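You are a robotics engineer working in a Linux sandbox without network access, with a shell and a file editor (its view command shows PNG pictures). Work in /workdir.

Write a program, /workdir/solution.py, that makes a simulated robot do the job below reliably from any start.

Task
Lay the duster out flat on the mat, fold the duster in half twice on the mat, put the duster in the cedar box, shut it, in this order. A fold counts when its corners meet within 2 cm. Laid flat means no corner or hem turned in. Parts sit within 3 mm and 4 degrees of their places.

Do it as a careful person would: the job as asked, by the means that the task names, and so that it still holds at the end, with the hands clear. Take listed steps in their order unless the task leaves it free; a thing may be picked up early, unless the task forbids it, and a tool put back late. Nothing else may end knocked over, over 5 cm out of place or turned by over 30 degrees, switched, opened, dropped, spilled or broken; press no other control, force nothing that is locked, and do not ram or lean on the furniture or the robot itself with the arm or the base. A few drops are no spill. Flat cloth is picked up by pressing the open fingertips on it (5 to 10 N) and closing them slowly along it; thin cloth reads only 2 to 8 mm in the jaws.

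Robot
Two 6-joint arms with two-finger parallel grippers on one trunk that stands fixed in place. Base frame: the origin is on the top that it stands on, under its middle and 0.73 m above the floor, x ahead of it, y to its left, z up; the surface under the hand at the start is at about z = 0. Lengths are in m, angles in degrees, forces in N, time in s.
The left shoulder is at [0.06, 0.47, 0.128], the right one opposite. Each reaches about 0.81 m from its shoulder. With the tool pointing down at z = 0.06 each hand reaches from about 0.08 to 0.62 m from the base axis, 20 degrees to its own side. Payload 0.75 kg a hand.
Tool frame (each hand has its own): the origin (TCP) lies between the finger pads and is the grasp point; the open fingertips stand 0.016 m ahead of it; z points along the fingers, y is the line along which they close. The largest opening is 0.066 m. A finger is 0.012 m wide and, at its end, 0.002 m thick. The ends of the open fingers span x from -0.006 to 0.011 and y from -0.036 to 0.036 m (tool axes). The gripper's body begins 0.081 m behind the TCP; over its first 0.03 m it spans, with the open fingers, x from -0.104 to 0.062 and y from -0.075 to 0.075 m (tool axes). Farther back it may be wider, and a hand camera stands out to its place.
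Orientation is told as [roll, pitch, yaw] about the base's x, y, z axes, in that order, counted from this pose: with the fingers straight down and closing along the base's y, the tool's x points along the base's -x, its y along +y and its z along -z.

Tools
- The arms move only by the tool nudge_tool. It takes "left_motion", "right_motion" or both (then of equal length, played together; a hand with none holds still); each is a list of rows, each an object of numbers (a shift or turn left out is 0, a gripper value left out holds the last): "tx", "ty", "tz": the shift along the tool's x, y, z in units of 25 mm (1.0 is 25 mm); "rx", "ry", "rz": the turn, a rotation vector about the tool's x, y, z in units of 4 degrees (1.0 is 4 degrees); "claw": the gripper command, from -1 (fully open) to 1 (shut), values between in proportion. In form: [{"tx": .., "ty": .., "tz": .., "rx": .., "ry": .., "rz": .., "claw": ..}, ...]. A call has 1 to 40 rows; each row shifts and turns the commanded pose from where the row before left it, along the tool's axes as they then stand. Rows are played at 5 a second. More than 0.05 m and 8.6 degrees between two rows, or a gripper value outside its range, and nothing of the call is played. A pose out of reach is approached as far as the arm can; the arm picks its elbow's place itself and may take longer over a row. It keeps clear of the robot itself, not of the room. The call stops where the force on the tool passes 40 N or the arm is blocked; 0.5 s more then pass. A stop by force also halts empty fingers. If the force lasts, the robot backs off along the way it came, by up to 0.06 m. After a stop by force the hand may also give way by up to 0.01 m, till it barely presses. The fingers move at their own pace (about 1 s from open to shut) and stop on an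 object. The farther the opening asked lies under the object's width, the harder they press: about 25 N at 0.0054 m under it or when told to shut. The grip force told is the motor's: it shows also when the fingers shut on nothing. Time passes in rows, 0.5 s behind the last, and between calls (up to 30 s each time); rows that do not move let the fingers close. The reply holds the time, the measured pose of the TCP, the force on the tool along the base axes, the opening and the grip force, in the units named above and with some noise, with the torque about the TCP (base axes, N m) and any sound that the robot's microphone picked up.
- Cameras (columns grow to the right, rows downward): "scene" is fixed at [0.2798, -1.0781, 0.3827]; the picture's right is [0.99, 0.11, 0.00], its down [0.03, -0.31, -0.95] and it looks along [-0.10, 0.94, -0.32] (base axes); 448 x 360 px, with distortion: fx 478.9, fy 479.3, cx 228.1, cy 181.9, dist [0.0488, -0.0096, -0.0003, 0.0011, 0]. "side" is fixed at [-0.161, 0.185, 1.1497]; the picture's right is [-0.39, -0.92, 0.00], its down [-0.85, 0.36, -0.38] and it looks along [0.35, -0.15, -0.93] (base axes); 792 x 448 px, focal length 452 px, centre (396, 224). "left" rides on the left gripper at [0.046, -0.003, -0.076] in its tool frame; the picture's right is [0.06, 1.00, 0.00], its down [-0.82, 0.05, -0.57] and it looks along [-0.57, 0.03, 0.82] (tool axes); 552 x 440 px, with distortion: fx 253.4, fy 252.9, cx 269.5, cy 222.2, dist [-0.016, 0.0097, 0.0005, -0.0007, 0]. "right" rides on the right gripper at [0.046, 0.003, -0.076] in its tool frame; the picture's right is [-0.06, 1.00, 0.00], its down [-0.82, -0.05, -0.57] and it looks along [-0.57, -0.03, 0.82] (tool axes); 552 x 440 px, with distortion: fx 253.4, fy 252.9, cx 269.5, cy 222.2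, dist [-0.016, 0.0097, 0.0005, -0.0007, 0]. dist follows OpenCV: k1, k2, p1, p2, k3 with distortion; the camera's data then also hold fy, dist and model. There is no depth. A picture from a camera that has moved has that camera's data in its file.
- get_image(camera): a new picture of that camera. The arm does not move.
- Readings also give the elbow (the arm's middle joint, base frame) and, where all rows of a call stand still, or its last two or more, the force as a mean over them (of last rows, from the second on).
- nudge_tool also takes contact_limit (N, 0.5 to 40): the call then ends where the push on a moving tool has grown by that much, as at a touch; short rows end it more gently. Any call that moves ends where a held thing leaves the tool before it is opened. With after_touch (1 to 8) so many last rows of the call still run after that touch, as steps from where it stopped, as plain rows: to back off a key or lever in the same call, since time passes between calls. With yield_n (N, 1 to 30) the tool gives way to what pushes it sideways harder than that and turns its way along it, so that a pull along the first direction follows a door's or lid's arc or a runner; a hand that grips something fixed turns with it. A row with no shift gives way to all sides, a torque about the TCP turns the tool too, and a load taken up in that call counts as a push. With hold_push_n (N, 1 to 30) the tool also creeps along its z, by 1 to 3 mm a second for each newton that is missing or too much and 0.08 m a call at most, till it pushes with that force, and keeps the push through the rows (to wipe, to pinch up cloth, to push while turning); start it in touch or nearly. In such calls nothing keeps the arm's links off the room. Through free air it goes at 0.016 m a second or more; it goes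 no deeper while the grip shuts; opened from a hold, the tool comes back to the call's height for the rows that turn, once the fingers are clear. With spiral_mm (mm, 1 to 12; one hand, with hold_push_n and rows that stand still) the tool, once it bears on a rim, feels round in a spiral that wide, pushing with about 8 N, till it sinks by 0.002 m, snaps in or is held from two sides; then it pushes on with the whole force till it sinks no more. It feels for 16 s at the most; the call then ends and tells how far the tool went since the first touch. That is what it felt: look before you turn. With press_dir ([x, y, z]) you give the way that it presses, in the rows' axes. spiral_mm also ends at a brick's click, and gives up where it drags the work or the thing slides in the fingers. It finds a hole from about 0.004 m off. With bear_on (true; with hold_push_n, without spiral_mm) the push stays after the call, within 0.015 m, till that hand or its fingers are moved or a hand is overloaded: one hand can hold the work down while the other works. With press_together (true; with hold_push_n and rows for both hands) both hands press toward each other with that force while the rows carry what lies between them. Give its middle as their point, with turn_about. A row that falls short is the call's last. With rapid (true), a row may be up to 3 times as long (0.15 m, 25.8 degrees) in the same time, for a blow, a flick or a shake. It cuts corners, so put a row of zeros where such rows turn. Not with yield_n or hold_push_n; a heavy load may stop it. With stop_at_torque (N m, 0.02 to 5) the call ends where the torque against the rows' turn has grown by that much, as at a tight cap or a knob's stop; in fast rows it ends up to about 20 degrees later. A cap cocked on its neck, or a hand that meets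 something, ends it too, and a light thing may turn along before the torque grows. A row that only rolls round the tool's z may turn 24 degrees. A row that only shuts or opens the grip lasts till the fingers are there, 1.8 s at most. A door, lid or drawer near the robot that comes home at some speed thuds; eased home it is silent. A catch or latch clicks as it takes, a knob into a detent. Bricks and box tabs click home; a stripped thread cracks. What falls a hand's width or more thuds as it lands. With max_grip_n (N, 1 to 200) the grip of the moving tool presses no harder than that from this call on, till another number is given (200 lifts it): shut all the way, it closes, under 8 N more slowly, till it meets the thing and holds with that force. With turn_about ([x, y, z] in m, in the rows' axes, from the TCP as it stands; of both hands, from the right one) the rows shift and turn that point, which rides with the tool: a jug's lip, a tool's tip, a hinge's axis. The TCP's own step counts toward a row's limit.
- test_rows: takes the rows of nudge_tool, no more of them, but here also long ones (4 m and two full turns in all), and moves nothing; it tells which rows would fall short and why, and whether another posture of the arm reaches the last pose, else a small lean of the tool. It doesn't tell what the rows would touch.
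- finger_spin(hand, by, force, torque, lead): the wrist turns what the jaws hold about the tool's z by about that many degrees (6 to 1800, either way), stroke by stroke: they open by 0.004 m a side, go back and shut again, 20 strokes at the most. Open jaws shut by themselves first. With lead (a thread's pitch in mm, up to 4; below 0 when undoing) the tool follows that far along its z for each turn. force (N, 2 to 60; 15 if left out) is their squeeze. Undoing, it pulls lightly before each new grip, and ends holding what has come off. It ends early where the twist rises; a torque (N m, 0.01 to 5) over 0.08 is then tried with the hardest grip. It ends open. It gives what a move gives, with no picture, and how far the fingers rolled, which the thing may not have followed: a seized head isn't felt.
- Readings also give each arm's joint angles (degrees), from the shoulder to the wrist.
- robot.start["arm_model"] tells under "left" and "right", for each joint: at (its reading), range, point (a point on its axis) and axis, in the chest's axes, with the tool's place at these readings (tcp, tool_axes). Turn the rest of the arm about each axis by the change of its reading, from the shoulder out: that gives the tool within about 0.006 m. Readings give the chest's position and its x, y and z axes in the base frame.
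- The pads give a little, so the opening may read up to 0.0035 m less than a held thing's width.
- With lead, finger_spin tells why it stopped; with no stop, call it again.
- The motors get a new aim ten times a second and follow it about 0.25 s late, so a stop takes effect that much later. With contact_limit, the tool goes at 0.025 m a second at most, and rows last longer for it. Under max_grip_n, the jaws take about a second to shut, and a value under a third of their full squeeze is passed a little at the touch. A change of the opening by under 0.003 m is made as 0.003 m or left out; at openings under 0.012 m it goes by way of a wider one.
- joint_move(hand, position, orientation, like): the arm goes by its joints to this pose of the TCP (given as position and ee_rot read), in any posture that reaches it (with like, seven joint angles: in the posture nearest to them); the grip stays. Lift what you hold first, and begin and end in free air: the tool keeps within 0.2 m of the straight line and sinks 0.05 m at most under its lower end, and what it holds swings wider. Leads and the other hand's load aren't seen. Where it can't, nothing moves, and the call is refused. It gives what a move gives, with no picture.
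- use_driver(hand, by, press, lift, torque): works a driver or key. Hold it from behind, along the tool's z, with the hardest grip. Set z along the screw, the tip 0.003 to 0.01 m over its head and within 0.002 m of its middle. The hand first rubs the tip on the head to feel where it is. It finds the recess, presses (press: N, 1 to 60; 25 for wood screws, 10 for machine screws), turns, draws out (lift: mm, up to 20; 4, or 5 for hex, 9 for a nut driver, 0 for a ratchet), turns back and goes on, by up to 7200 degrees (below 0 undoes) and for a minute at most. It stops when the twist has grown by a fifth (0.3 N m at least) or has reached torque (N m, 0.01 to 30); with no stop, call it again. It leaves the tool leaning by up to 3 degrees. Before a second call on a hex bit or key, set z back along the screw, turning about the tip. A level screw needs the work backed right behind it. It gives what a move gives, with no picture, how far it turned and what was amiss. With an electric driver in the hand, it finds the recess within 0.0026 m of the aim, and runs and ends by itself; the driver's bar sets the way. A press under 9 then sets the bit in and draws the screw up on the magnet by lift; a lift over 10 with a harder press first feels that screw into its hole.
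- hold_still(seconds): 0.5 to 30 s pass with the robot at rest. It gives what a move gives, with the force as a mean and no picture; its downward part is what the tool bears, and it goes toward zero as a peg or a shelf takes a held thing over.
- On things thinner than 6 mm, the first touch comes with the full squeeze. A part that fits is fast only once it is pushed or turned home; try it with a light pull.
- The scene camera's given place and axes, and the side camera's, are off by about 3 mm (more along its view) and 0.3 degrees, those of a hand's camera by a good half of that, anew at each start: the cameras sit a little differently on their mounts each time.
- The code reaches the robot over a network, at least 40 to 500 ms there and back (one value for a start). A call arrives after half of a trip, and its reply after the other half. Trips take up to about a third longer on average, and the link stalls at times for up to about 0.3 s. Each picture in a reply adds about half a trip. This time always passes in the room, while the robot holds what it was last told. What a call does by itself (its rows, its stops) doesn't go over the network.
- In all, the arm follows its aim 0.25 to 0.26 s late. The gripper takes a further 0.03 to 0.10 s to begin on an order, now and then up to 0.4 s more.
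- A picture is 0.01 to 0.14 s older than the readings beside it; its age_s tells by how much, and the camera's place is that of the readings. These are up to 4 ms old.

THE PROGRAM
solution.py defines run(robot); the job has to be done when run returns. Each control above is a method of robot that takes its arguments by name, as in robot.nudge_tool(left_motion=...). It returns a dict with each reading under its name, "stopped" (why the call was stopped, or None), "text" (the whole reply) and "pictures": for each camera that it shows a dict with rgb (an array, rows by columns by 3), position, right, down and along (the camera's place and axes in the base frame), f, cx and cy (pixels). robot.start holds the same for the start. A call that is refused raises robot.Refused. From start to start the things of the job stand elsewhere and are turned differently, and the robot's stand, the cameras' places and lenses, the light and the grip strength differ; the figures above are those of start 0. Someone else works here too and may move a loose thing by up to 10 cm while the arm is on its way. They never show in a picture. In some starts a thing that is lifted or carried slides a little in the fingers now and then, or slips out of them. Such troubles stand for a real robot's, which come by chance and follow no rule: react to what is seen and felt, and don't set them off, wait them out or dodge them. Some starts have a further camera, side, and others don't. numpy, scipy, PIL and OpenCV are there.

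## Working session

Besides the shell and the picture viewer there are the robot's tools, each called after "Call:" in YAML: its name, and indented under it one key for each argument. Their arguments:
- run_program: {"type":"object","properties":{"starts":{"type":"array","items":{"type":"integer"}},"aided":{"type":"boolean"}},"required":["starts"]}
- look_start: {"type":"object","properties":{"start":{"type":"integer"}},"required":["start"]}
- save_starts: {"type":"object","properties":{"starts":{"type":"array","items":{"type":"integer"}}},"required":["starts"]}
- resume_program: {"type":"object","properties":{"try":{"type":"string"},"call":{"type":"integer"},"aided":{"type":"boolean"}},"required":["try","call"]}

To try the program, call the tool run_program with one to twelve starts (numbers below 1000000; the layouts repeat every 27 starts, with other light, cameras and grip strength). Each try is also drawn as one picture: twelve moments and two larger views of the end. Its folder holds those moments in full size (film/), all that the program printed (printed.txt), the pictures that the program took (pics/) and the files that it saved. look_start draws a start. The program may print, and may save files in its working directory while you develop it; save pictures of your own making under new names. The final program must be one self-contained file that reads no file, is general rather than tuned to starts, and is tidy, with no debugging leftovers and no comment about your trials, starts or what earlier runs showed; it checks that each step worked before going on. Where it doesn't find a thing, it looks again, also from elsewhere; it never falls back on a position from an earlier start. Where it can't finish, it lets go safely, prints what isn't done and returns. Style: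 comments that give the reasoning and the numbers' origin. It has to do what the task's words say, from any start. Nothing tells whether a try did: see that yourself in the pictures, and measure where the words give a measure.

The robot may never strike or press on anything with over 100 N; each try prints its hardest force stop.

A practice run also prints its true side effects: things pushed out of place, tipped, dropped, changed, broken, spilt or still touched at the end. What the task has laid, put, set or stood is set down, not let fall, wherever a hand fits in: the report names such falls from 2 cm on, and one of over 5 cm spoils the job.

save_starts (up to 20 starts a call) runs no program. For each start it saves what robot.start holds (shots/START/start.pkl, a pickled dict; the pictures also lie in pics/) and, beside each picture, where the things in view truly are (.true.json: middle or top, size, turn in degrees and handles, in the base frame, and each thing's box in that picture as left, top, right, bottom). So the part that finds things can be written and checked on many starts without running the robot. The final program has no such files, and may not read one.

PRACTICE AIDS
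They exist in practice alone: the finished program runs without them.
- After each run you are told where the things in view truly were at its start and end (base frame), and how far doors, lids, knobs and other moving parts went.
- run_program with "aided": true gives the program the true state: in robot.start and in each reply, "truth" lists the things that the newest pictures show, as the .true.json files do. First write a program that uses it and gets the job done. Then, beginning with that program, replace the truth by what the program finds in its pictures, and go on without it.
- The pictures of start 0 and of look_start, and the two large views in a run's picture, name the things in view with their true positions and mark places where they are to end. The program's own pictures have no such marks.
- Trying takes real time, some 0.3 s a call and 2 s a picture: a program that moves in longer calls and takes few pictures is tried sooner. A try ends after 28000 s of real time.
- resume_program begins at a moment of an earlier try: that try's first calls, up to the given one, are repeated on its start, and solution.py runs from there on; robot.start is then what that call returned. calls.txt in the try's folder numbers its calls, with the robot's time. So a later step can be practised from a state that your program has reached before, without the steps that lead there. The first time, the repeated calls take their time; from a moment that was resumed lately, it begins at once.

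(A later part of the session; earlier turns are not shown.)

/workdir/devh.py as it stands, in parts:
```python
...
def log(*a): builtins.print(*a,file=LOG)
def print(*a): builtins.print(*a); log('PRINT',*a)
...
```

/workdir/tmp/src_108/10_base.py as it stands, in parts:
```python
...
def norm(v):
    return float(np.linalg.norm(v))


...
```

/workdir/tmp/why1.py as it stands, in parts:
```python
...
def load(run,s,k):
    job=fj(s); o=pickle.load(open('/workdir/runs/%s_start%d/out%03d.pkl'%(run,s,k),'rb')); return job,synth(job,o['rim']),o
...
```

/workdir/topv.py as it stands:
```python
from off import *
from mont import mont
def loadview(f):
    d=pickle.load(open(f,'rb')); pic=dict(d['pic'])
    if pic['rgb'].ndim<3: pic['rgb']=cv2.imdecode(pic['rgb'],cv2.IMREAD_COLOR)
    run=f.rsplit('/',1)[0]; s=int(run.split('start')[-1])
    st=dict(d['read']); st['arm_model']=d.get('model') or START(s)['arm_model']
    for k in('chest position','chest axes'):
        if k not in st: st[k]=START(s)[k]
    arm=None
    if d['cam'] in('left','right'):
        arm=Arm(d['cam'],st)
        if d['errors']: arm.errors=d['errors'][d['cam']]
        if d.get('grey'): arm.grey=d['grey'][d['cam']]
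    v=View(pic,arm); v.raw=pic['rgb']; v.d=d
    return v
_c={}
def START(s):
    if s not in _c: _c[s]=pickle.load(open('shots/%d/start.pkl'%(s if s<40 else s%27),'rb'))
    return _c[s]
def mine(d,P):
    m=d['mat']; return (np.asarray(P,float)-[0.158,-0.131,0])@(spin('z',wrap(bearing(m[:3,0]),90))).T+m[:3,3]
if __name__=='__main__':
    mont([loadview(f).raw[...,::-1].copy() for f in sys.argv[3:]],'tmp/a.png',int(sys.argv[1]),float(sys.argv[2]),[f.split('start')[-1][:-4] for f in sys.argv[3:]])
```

```bash
cd /workdir && cat > tmp/f1h.py <<'EOF'
import re,glob,numpy as np,ast
rows=[]
for run in ('097','103','107','108'):
  for d in sorted(glob.glob('/workdir/runs/%s_start*'%run)):
    held=[]; pin=None; lastq=None
    for l in open(d+'/log.txt',errors='ignore'):
        if l.startswith('STEP F1'): held=[]; flat=lastq
        if l.startswith('PINCHED'): pin=l
        if l.startswith('HELD'):
            a=ast.literal_eval('['+l[5:].strip().replace(']] [',']],[').replace('] [[','],[[')+']'); held.append(a)
        if l.startswith('QUAD'):
            lastq=l
            if l.split()[2]=='F1' and held:
                c=np.array(eval(re.search(r'GAPS \[.*?\] (\[\[.*\]\])',l).group(1))); o=np.argsort(c[:,0]); g=[int(np.linalg.norm(c[p[0]]-c[p[1]])) for p in(o[:2],o[2:])]
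                tips,w,h=held[0]; h=np.array(h); tips=np.array(tips); s=[]
                for p,t in zip((o[:2],o[2:]),tips):
                    p=p[np.argsort(h[p,1])]; s.append(' '.join('%3d,%3d,%2d'%(h[k,0]-t[0],h[k,1]-t[1],h[k,2]) for k in p))
                rows.append((max(g),'%s g%-9s near %s | far %s | z%s w%s blunt%s'%(d.split('/')[-1].replace('_start',':'),g,s[0],s[1],tips[:,2].tolist(),[int(x*1e4) for x in w],re.search(r'blunt (\[.*?\])',flat).group(1)))); held=[]
for r in sorted(rows): print(r[1])
EOF
python3 tmp/f1h.py
```

```text
103:95 g[3, 5]    near -22,-16,30 -19, 11,27 | far  29, -1,27  25, 14,30 | z[148, 150] w[26, 23] blunt[1, 4, 4, 1]
107:80 g[3, 5]    near -20,-13,29 -17,  6,19 | far  21, -2,25  21, 10,32 | z[145, 148] w[25, 25] blunt[3, 4, 2, 2]
108:107 g[4, 5]    near -18,-16,31 -14,  9,23 | far  19,  3,25  22,  9,25 | z[145, 147] w[23, 23] blunt[3, 2, 6, 6]
097:72 g[3, 6]    near -28,-32,29 -14,-12,21 | far  23,-21,22  16,-14,17 | z[142, 147] w[27, 23] blunt[4, 2, 6, 2]
107:87 g[6, 4]    near -29,-29,30 -14,-14,22 | far  20,  2,25  25,  6,25 | z[148, 149] w[23, 23] blunt[2, 1, 4, 2]
108:100 g[6, 5]    near -22, -4,31 -25,  1,28 | far  19,  4,25  13, 14,28 | z[149, 148] w[20, 23] blunt[3, 3, 1, 2]
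108:103 g[3, 6]    near -27,-13,40 -24,  0,28 | far  17, -9,22  19,  3,25 | z[151, 147] w[23, 23] blunt[3, 3, 1, 3]
097:80 g[2, 7]    near -24,-13,32 -22, -1,20 | far  19,-12,27  26,  7,28 | z[146, 148] w[25, 25] blunt[1, 2, 2, 5]
097:83 g[7, 7]    near -25,-11,24 -16, -3,18 | far  22, -5,28  26, 14,29 | z[143, 148] w[30, 30] blunt[3, 4, 6, 2]
103:91 g[7, 5]    near -19, -8,37 -19,  3,26 | far  18, -8,28  15,  5,29 | z[148, 149] w[23, 23] blunt[4, 1, 3, 2]
108:100 g[7, 3]    near -21,-10,34 -26,  1,23 | far  17,  4,27  13,  8,30 | z[146, 147] w[23, 23] blunt[4, 6, 1, 1]
108:102 g[6, 7]    near -23,-26,25 -18, -2,19 | far  25,  0,30  24, 14,28 | z[144, 150] w[27, 28] blunt[1, 5, 5, 2]
097:77 g[3, 8]    near -18, -4,30 -14,  4,19 | far  16, -6,26  27,  4,31 | z[143, 149] w[23, 23] blunt[1, 4, 5, 3]
103:94 g[8, 5]    near -16,-11,30 -22, 11,21 | far  26, -2,26  22,  0,29 | z[145, 148] w[26, 26] blunt[2, 4, 1, 4]
107:94 g[3, 8]    near -22,-24,25 -14, 13,20 | far  22,  2,27  28, 15,28 | z[141, 148] w[28, 28] blunt[2, 2, 2, 6]
108:105 g[4, 8]    near -20,-11,29 -10, -1,24 | far  19, -2,22  23,  6,27 | z[144, 147] w[23, 23] blunt[2, 3, 8, 2]
097:74 g[6, 9]    near -25,-19,27 -16,  9,20 | far  24, -9,26  29,  9,26 | z[142, 149] w[23, 23] blunt[2, 2, 1, 2]
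097:79 g[6, 9]    near -26,-29,27 -16,-22,21 | far  20, -4,25  28,  8,28 | z[142, 147] w[22, 22] blunt[1, 4, 1, 3]
097:82 g[9, 8]    near -28,-28,30 -18,  5,22 | far  19, -9,21  25,  4,23 | z[144, 143] w[23, 23] blunt[2, 5, 3, 2]
108:104 g[9, 7]    near -28,-30,33 -19,  7,22 | far  26,-20,27  23,-19,36 | z[146, 147] w[26, 17] blunt[7, 1, 5, 4]
097:81 g[8, 10]   near -27,-15,26 -16, -3,16 | far  24,-11,27  32,-11,34 | z[141, 149] w[23, 20] blunt[2, 4, 1, 1]
108:99 g[10, 3]   near -19,-19,48 -23,  8,38 | far  28,-22,49  18, 19,34 | z[157, 153] w[23, 25] blunt[5, 1, 5, 6]
103:86 g[5, 11]   near -26,-25,33 -18,  1,23 | far  24, -4,35  30,  7,34 | z[147, 153] w[22, 25] blunt[2, 1, 2, 3]
103:90 g[4, 11]   near -17,-12,26 -14,  0,17 | far  27,  4,30  23, 28,38 | z[144, 153] w[22, 22] blunt[3, 4, 3, 1]
103:93 g[11, 8]   near -21,-30,51 -26, -9,34 | far  22, 10,33  17, 11,33 | z[157, 153] w[23, 23] blunt[2, 0, 3, 5]
108:106 g[11, 5]   near -16,-21,27 -15, 19,25 | far  22, 12,30  19, 13,33 | z[143, 150] w[28, 28] blunt[2, 7, 1, 4]
103:88 g[8, 12]   near -23, -9,26 -15, -2,15 | far  17, -6,30  30, 17,35 | z[140, 152] w[23, 23] blunt[2, 3, 2, 2]
108:105 g[12, 8]   near -22,-31,36 -20,  7,19 | far  24, -9,24  16, -4,29 | z[144, 148] w[23, 23] blunt[2, 4, 2, 3]
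097:78 g[7, 13]   near -29,-22,38 -17,  5,29 | far  20, -3,30  24,  4,38 | z[153, 153] w[23, 23] blunt[1, 5, 5, 4]
103:85 g[13, 8]   near -20,-28,34 -11, 14,24 | far  27, -5,27  20, 11,35 | z[145, 148] w[23, 23] blunt[3, 7, 2, 6]
103:87 g[10, 13]  near -28,-30,33 -20,  0,26 | far  18,-12,26  25, 21,27 | z[149, 148] w[22, 23] blunt[2, 3, 3, 2]
108:102 g[7, 13]   near -22,-19,38 -17, -4,30 | far  24, -8,45  30, -8,31 | z[154, 154] w[23, 22] blunt[2, 1, 5, 1]
108:96 g[4, 13]   near -20, -2,30 -16, -1,17 | far  21,  9,30  31, 28,33 | z[141, 148] w[23, 23] blunt[7, 4, 7, 4]
107:77 g[6, 14]   near -25, -6,40 -18, -2,31 | far  19, -8,36  26,  9,37 | z[156, 154] w[23, 26] blunt[8, 6, 3, 1]
108:97 g[7, 14]   near -27,-28,31 -19, -9,21 | far  10, -9,28  24, 10,26 | z[146, 146] w[23, 23] blunt[6, 2, 1, 4]
108:97 g[7, 16]   near -25,-29,32 -16, -6,22 | far  18,-18,37  25, 19,32 | z[144, 150] w[23, 30] blunt[3, 3, 4, 5]
103:92 g[11, 17]  near -14,-10,34 -23,  9,23 | far  28,  4,37   9,  5,32 | z[147, 151] w[26, 26] blunt[1, 6, 3, 3]
103:84 g[21, 8]   near -20,-11,46 -28, -9,46 | far  16,  8,31  15, 15,32 | z[159, 153] w[25, 25] blunt[3, 4, 4, 4]
103:89 g[9, 23]   near -21, -9,19 -17,  0,20 | far  29,-14,25  30, 23,29 | z[142, 148] w[31, 23] blunt[2, 4, 4, 4]
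097:76 g[16, 26]  near -18,-16,36 -22,-10,30 | far  32, -1,51  15,  3,26 | z[147, 146] w[23, 23] blunt[5, 5, 6, 0]
107:83 g[17, 28]  near  -9,-12,29 -18, 11,26 | far  35,  3,48  13, 14,29 | z[146, 148] w[23, 23] blunt[5, 2, 5, 2]
108:98 g[29, 17]  near -30,  3,42 -12,  7,23 | far  15,  0,31  25, 30,31 | z[142, 148] w[25, 31] blunt[7, 5, 4, 6]
108:101 g[3, 52]   near -21,-22,29 -13,-18,21 | far  26,-16,42  40, -8,34 | z[142, 150] w[23, 19] blunt[2, 2, 1, 0]
108:99 g[65, 7]   near -20,-30,34 -15,  8,30 | far  17,  2,28  20, 20,26 | z[145, 147] w[23, 23] blunt[7, 1, 4, 4]
```

```bash
cd /workdir && cat > tmp/tr3.py <<'EOF'
import pickle,numpy as np,collections
R=pickle.load(open('/workdir/tmp/tr.pkl','rb'))
for k,ev in R.items():
    if k[:3] not in('103','107','108'): continue
    for i,e in enumerate(ev):
        if e['act'] and i:
            p=ev[i-1]; a=e['act'][0]
            if a in('ends','corner') and p['kind'][:3] in('hem','end','fli') and p['open']>0.47 and p['kind']!='ends-m':
                print(k,p['n'],p['kind'],'%.2f'%p['open'],'->',a,'dt',e['t']-p['t'],p.get('hems'),[' '.join(x.split()[1:8:2]) for x in p.get('plans',[])])
EOF
python3 tmp/tr3.py; cat tmp/outv.py | head -30
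```

```text
103:85 4 hem 0.50 -> ends dt 46 [(4.3, 198, -85), (5.6, 195, -5), (6.6, 257, -73), (6.8, 260, -14)] ['Lay 1 1 0.3']
103:89 4 hem-x 0.51 -> ends dt 47 [(1.1, 258, -128), (5.3, 262, -134), (5.6, 185, -45)] ['Lay 1 1 0.3']
103:91 10 hem-m 0.51 -> ends dt 49 [(2.5, 259, -3), (3.8, 220, -83)] ['NoneType 0 0 0.7', 'NoneType 0 0 0.7', 'Lay 1 1 0.1']
103:93 6 hem 0.74 -> corner dt 40 [(0.8, 268, 1), (1.6, 261, -176), (3.8, 192, 90), (4.2, 183, -92)] ['NoneType 0 0 0.8', 'Lay 1 1 0.5']
107:79 5 hem-m 0.53 -> ends dt 43 [(3.7, 223, -90), (3.7, 227, -9), (5.3, 247, -87), (5.9, 247, -14)] ['NoneType 0 0 1.1', 'NoneType 0 0 0.8', 'Lay 1 1 0.1']
107:86 4 hem 0.88 -> ends dt 207 [(0.6, 273, 11), (0.9, 261, -81), (3.0, 260, 173), (4.5, 181, 105)] ['NoneType 0 0 0.9', 'NoneType 72 63 53.6', 'NoneType 0 0 1.0', 'NoneType 21 9 14.3', 'NoneType 33 12 10.8', 'NoneType 42 0 18.2', 'Lay 13 6 3.5']
107:88 4 hem 0.60 -> ends dt 46 [(3.2, 231, -84), (4.8, 197, 0), (6.2, 255, -7), (7.1, 274, -73)] ['Lay 1 1 0.2']
107:90 4 hem 0.71 -> ends dt 43 [(1.3, 269, -1), (3.4, 215, -88), (4.7, 271, 164), (6.2, 174, 162)] ['NoneType 0 0 1.0', 'NoneType 0 0 1.2', 'Lay 1 1 0.3']
108:103 4 hem 0.53 -> ends dt 56 [(3.1, 220, 5), (4.4, 254, -86), (5.7, 251, 14)] ['NoneType 0 0 1.2', 'NoneType 0 0 1.2', 'Lay 1 1 0.3']
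108:103 7 hem-m 0.55 -> ends dt 39 [(4.0, 265, -83), (4.7, 194, 5), (5.9, 244, 13)] ['Lay 1 1 0.3']
108:103 8 ends 0.49 -> corner dt 68 [(2.7, 260, -45), (4.9, 186, -130), (6.6, 204, -136)] ['NoneType 42 0 25.7', 'NoneType 0 0 1.1', 'NoneType 42 0 23.4', 'Lay 1 1 0.9']
108:104 4 hem 0.77 -> ends dt 74 [(2.8, 232, -1), (4.5, 201, -173), (5.1, 253, -6), (6.5, 233, 95)] ['NoneType 0 0 1.0', 'NoneType 15 0 8.3', 'NoneType 0 0 1.0', 'NoneType 42 12 8.0', 'Lay 1 1 0.4']
108:104 5 ends 0.48 -> corner dt 42 [(4.8, 208, -60), (5.9, 267, -68), (8.3, 213, -53)] ['Lay 2 1 1.5']
108:106 5 hem-m 0.49 -> ends dt 44 [(3.3, 229, -89), (4.9, 258, -85), (6.7, 218, -2), (6.9, 172, -3)] ['Lay 1 1 0.3']
108:96 4 hem 0.50 -> ends dt 36 [(4.2, 207, -88), (6.8, 223, -94), (8.4, 230, -14), (9.1, 175, -11)] ['Lay 1 1 0.3']
108:96 21 hem 0.69 -> ends dt 77 [(1.2, 266, 8), (2.9, 224, -90), (5.4, 189, 168), (6.1, 226, 169)] ['NoneType 6 0 5.8', 'NoneType 0 0 0.8', 'NoneType 72 0 28.0', 'Lay 1 1 0.2']
108:96 25 hem-x 0.67 -> ends dt 58 [(3.0, 239, 86), (3.7, 225, -158), (4.1, 270, 89), (9.3, 184, -79)] ['Lay 1 1 0.3']
108:98 4 hem 0.80 -> ends dt 39 [(1.4, 265, 0), (3.8, 210, -85), (4.3, 217, 100), (6.0, 231, -91)] ['NoneType 0 0 1.1', 'NoneType 0 0 1.2', 'NoneType 0 0 1.1', 'Lay 1 1 0.4']
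108:98 7 ends 0.50 -> corner dt 54 [(2.9, 289, 93), (4.7, 202, -30), (6.3, 173, -125), (7.1, 230, -37)] ['NoneType 42 0 19.2', 'Lay 1 1 0.9']
108:99 30 ends 0.51 -> corner dt 40 [(2.1, 268, 94), (5.9, 192, -85)] ['Lay 1 1 0.8']cat: tmp/outv.py: No such file or directory
```

```bash
cd /workdir && python3 outv.py 4 400 runs/103_start93/out006.pkl runs/107_start86/out004.pkl runs/107_start90/out004.pkl runs/108_start104/out004.pkl runs/108_start96/out021.pkl runs/108_start98/out004.pkl runs/108_start103/out008.pkl runs/108_start98/out007.pkl runs/108_start96/out004.pkl runs/108_start103/out004.pkl runs/108_start106/out004.pkl runs/108_start97/out010.pkl; cat outv.py
```

```text
from topv import *
def outim(f,size=0.46,px_=256):
    o=pickle.load(open(f,'rb')); run=f.rsplit('/',1)[0]; mid=(o['rim'].min(0)+o['rim'].max(0))/2; cell=size/px_; h=o['height']
    ch=Chart(mid,size,cell); P=np.dstack([ch.places,np.full(ch.places.shape[:2],h)]); Q=np.zeros(P.shape[:2]); im=np.zeros(P.shape,np.uint8)
    for n in o['looks']:
        v=loadview('%s/look%03d.pkl'%(run,n)); q=sight_quality(P,v,v.pose,v.tool); b=q>Q; Q[b]=q[b]; im[b]=np.nan_to_num(ch.draw(v,v.raw,h))[b][:,::-1]
    px=lambda p: tuple(int(x) for x in np.round((np.asarray(p)[:2]-ch.origin)/cell)[::-1])
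    for p in o['rim'][::4]:
        x,y=px(p)
        if 0<=x<im.shape[1] and 0<=y<im.shape[0]: im[y,x]=(255,255,255)
    if o['truth'] is not None:
        for i,c in enumerate(o['truth']): cv2.circle(im,px(c),3,(255,0,0),1); cv2.putText(im,str(i),(px(c)[0]+4,px(c)[1]),0,0.4,(255,0,0),1)
    for p in o.get('marks',[]): cv2.drawMarker(im,px(p),(0,0,0),cv2.MARKER_CROSS,8,1)
    return im,'%s/%d %s %.2f'%(run.split('start')[-1],int(f[-7:-4]),o['tag'],o['open']),o,px
if __name__=='__main__':
    cols=int(sys.argv[1]); r=[outim(f,float(sys.argv[2]),1590//cols) for f in sys.argv[3:]]; mont([x[0] for x in r],'tmp/a.png',cols,1,[x[1] for x in r])
```

View /workdir/tmp/a.png

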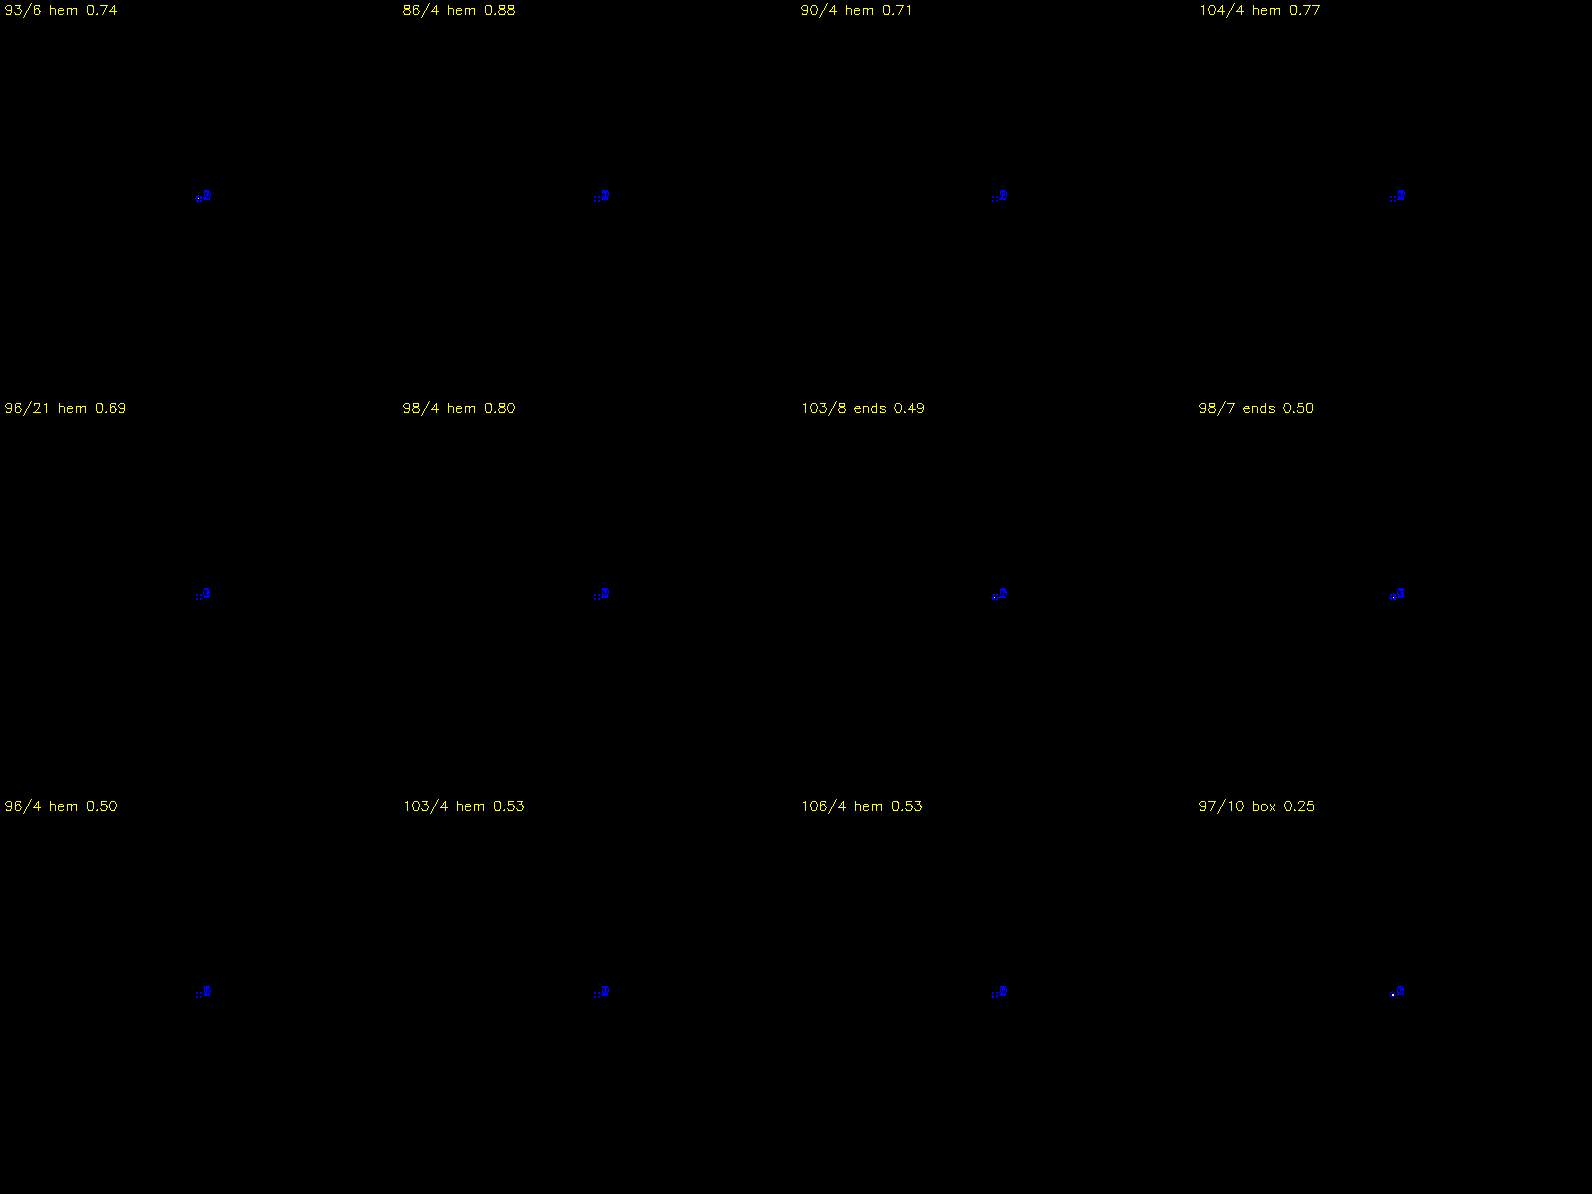

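```bash
cd /workdir && python3 outv.py 4 0.44 runs/103_start93/out006.pkl runs/107_start86/out004.pkl runs/107_start90/out004.pkl runs/108_start104/out004.pkl runs/108_start96/out021.pkl runs/108_start98/out004.pkl runs/108_start103/out008.pkl runs/108_start98/out007.pkl runs/108_start96/out004.pkl runs/108_start103/out004.pkl runs/108_start106/out004.pkl runs/108_start97/out010.pkl
```

```text
(no output)
```

View /workdir/tmp/a.png

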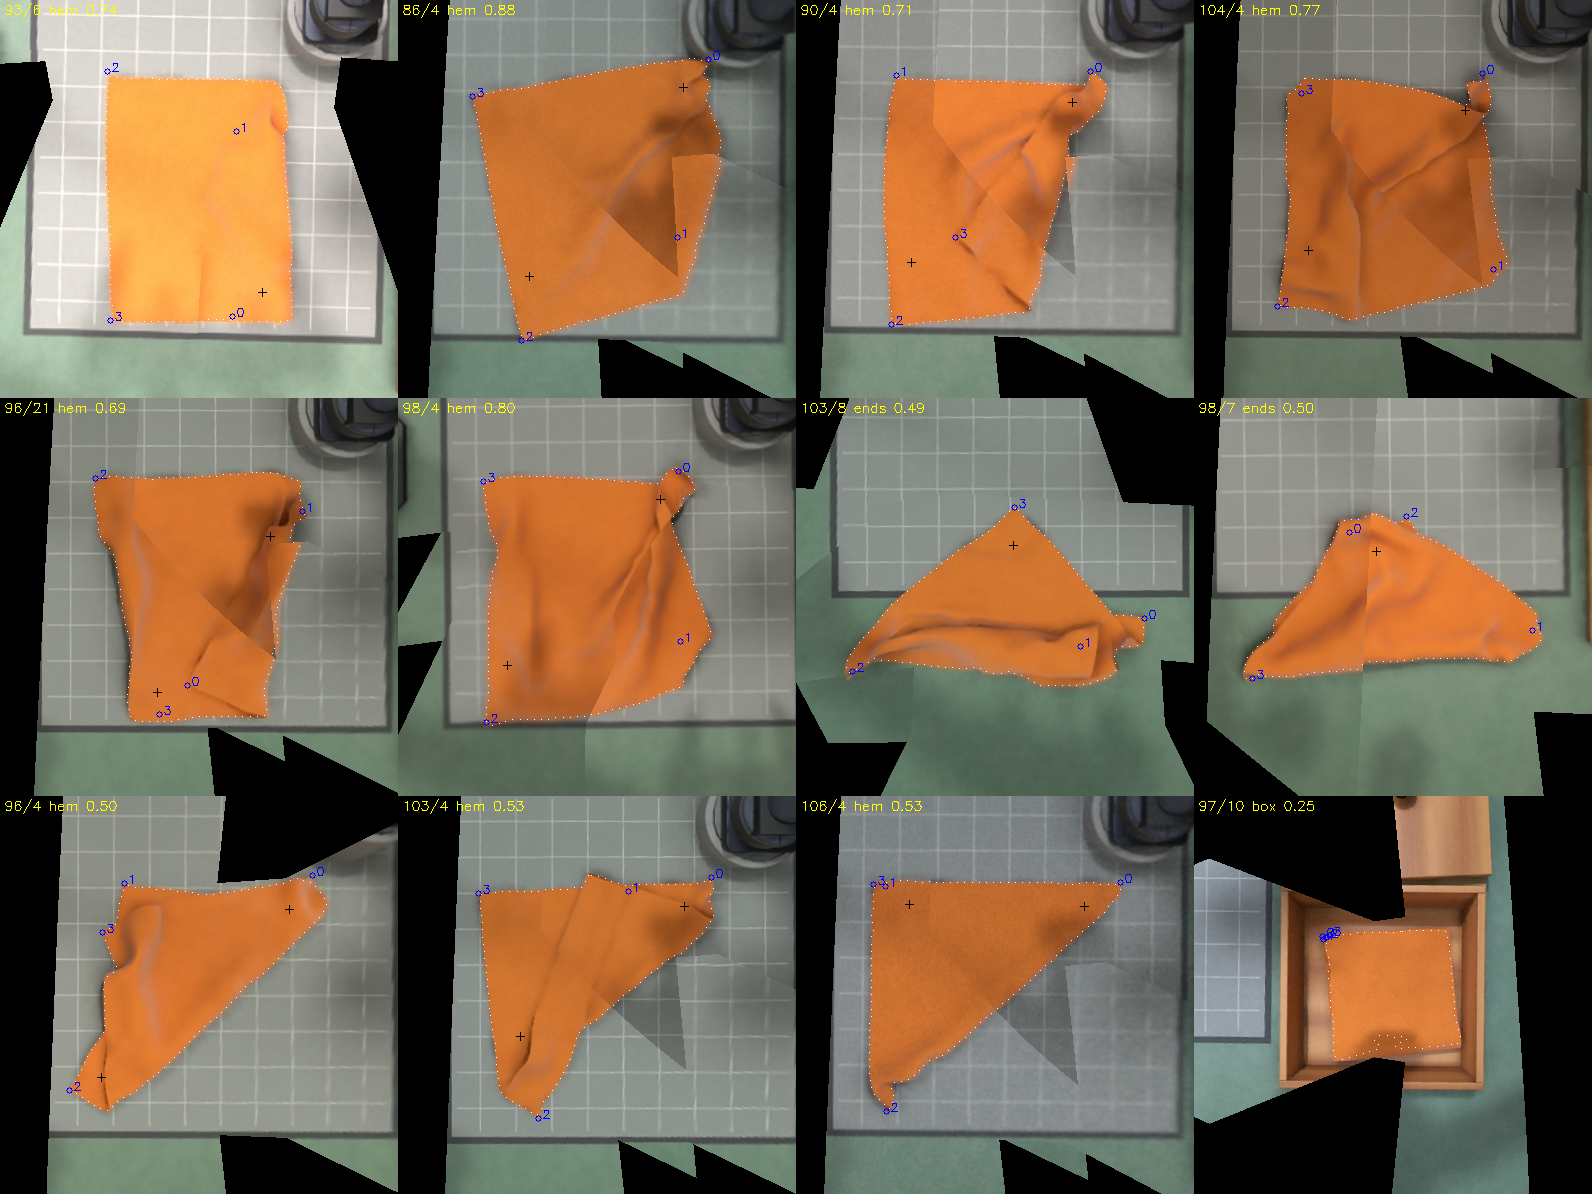

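```bash
cd /workdir && awk '/^QUAD 2 /,/^QUAD 5 /' runs/108_start102/log.txt | grep -v " r [0-9]* \[.*NOPE" | cut -c1-150 | awk '!/^ #/ || $1!=p {print} {p=$1}' | head -90
```

```text
QUAD 2 corner t100 #63 open 0.42 mid [274, -195] sides [188, 351, 110, 248] diag [293, 364] blunt [67, 17, 17, 46] tip [158, 122, 135, 170] stray 56 t
LEN 345
HEMS [(4.9, 189, -143), (6.5, 217, -78), (9.4, 232, -71)]
 #64 t102.5 r 7 [0.2706, -0.2815, 0.2193] [-4.3, 1.9, 50.1] F [-0.1, -0.5, 4.0] w 0.066 0.0   
PLAN Lay tried 1 tests 1 cpu 0.3 [423, -142]
 #66 t106.2 l 12 [0.3084, -0.1006, 0.0439] [-3.1, -21.1, -104.9] F [4.0, -6.4, 3.1] w 0.0501 0.2   
 #67 t107.3 l 2 [0.3053, -0.1017, 0.0433] [-3.8, -21.7, -104.7] F [7.0, -10.7, 1.5] w 0.0501 0.0   
 #68 t109.2 l 6 [0.3057, -0.1015, 0.0367] [-3.7, -21.9, -104.7] F [5.78, -11.04, 2.28] w 0.0501 0.1   
 #69 t111.0 l 5 [0.3072, -0.1026, 0.0303] [-3.2, -22.2, -104.4] F [1.58, -2.62, 4.11] w 0.0501 0.0   
 #70 t112.5 l 4 [0.3072, -0.1023, 0.0287] [-3.2, -22.2, -104.4] F [1.92, -3.35, 4.56] w 0.0501 0.1   
 #71 t114.0 l 4 [0.3071, -0.102, 0.0265] [-3.2, -22.1, -104.4] F [2.08, -4.17, 4.25] w 0.0501 0.0   
 #72 t115.6 l 4 [0.3075, -0.1023, 0.0247] [-3.1, -22.2, -104.5] F [1.59, -3.13, 4.31] w 0.0499 0.0   
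 #73 t117.1 l 4 [0.3077, -0.1027, 0.0246] [-3.0, -22.3, -104.5] F [2.74, -5.09, 6.18] w 0.0499 0.0   
 #74 t118.6 l 4 [0.3078, -0.1028, 0.0246] [-3.0, -22.4, -104.5] F [-1.49, 2.8, 6.63] w 0.0498 0.1   
 #75 t120.2 l 4 [0.3079, -0.1033, 0.0247] [-2.9, -22.5, -104.6] F [-2.66, 4.38, 6.99] w 0.0498 0.0   
 #76 t121.7 l 4 [0.3081, -0.1035, 0.0246] [-2.9, -22.5, -104.6] F [-4.9, 8.5, 7.74] w 0.0498 0.0   
 #77 t123.2 l 4 [0.3084, -0.1041, 0.0245] [-2.7, -22.7, -104.7] F [0.13, -0.2, 8.98] w 0.0498 0.1   
 #78 t126.9 l 13 [0.314, -0.1026, 0.0249] [-2.5, -23.1, -104.4] F [1.86, -2.21, 7.9] w 0.0159 0.1  STOP stopped in row 7 (right hand): the held thing 
 #79 t129.7 l 6 [0.3095, -0.1049, 0.0253] [-3.3, -23.7, -103.8] F [-1.76, 4.13, 1.68] w 0.0021 25.9   
 #80 t133.3 l 14 [0.1394, -0.0123, 0.2622] [-3.7, -20.0, -96.7] F [3.5, -16.9, 6.5] w 0.0021 26.3   
 #81 t134.6 l 3 [0.1395, -0.012, 0.2617] [-3.7, -20.0, -96.6] F [4.66, -16.5, 6.51] w 0.0021 25.6   
 #82 t137.4 l 10 [0.4217, -0.0166, 0.0346] [-2.9, -22.9, -94.9] F [-14.1, 15.3, -0.9] w 0.0021 25.6   
ACT ends True [21, 23] t137 #82
 #83 t139.3 l 4 [0.422, -0.0177, 0.0347] [-3.0, -23.0, -94.9] F [-12.12, 13.18, 0.41] w 0.04 0.1   
 #84 t141.2 l 5 [0.4201, -0.0144, 0.1166] [-4.4, -22.1, -95.8] F [-1.3, 2.2, -6.3] w 0.04 0.0   
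 #87 t144.5 l 9 [0.2635, 0.2626, 0.2159] [-4.8, -0.7, -51.2] F [6.8, -6.2, 2.2] w 0.066 0.0   
 #88 look 19 right 
 #90 t147.8 r 7 [0.3589, -0.1188, 0.3116] [-1.5, -5.9, 89.0] F [-9.9, -12.3, -10.8] w 0.066 0.0   
 #91 look 20 right 
QUAD 3 ends t148 #91 open 0.55 mid [397, -165] sides [246, 84, 328, 305] diag [226, 407] blunt [7, 19, 1, 40] tip [122, 130, 160, 117] stray 38 true s
LEN 356
HEMS [(1.3, 269, -124)]
 #92 t150.7 r 8 [0.2706, -0.2789, 0.2136] [-3.6, 3.0, 50.4] F [6.0, 6.7, 4.0] w 0.066 0.0   
PLAN Lay tried 1 tests 1 cpu 1.2 [93, -144]
 #94 t155.7 l 14 [0.3985, 0.0143, 0.0556] [-4.5, 1.0, -40.5] F [2.1, -2.3, 4.1] w 0.0439 0.1   
 #95 t156.8 l 2 [0.3969, 0.0156, 0.0441] [-3.9, 2.3, -40.0] F [-13.9, 18.4, -1.4] w 0.0439 0.0   
 #96 t158.8 l 6 [0.3985, 0.0136, 0.037] [-3.9, 1.9, -39.9] F [2.69, -2.46, 4.51] w 0.0439 0.2   
 #97 t160.5 l 5 [0.3982, 0.0138, 0.0201] [-3.9, 1.8, -39.8] F [4.85, -6.27, 8.12] w 0.0439 0.1   
 #98 t162.1 l 4 [0.3985, 0.0135, 0.02] [-4.0, 1.6, -39.8] F [5.99, -7.33, 10.36] w 0.0439 0.1   
 #99 t169.8 l 11 [0.3898, -0.0013, 0.0201] [-3.8, 1.8, -39.8] F [-3.28, 5.82, 7.95] w 0.0025 11.2   
 #100 t173.8 l 15 [0.4513, -0.0466, 0.2856] [-36.5, -21.1, 5.5] F [-13.2, 15.2, -9.0] w 0.0023 12.2   
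 #101 t175.2 l 3 [0.4546, -0.0495, 0.2649] [-35.5, -20.3, 5.6] F [17.8, -22.3, 8.7] w 0.0023 11.7   
 #102 t177.3 l 7 [0.1187, -0.0572, 0.0495] [0.1, 19.4, -0.9] F [4.9, -21.8, -0.4] w 0.0023 11.6 {'rapid': True}  
 #103 t178.9 l 4 [0.0967, -0.057, 0.0318] [-0.3, 21.6, -0.3] F [2.5, -11.4, 1.0] w 0.0023 12.1   
ACT hem True [23, 20] t179 #103
 #104 t180.2 l 3 [0.0966, -0.0576, 0.0297] [-0.7, 21.6, -0.5] F [2.4, -9.4, 2.2] w 0.0023 12.3   
 #105 t182.8 l 9 [0.0915, -0.0424, 0.0251] [-2.6, 21.8, -0.3] F [4.1, -14.7, 10.8] w 0.0429 0.1 {'hold_push_n': 3.5}  
 #106 t184.7 l 6 [0.0897, -0.0344, 0.1076] [0.5, 22.3, -0.8] F [0.4, -1.4, -5.9] w 0.0436 0.1   
 #107 t185.8 l 2 [0.0898, -0.0344, 0.1082] [0.4, 22.3, -0.8] F [0.12, -0.99, -6.37] w 0.0436 0.0   
 #110 t189.6 l 10 [0.266, 0.2642, 0.2168] [-4.1, 1.4, -51.4] F [7.1, -6.2, 4.1] w 0.0657 0.0   
 #111 look 21 right 
 #113 t192.2 r 4 [0.1066, -0.0787, 0.2995] [-4.4, 24.5, -1.8] F [-3.5, -11.3, -8.6] w 0.066 0.0   
 #114 look 22 right 
QUAD 4 hem t192 #114 open 1.02 mid [211, -144] sides [271, 271, 272, 270] diag [380, 387] blunt [0, 4, 5, 2] tip [106, 124, 117, 109] stray 4 true sid
 #116 t195.1 r 5 [0.0821, -0.2221, 0.3034] [-4.9, 25.0, -1.5] F [3.3, 8.1, 5.7] w 0.066 0.0   
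 #117 look 23 right 
 #119 t198.4 r 8 [0.3439, -0.2998, 0.2386] [-5.4, 28.3, -2.0] F [-10.6, -4.8, -4.4] w 0.066 0.1   
 #120 look 24 right 
 #122 t201.8 r 7 [0.294, -0.0909, 0.1727] [-6.1, 26.5, -1.4] F [-10.3, -10.8, -3.4] w 0.066 0.2   
 #123 look 25 right 
QUAD 5 hem t202 #123 open 1.03 mid [212, -144] sides [273, 271, 274, 270] diag [383, 386] blunt [1, 5, 5, 2] tip [109, 117, 117, 109] stray 4 true sid
```

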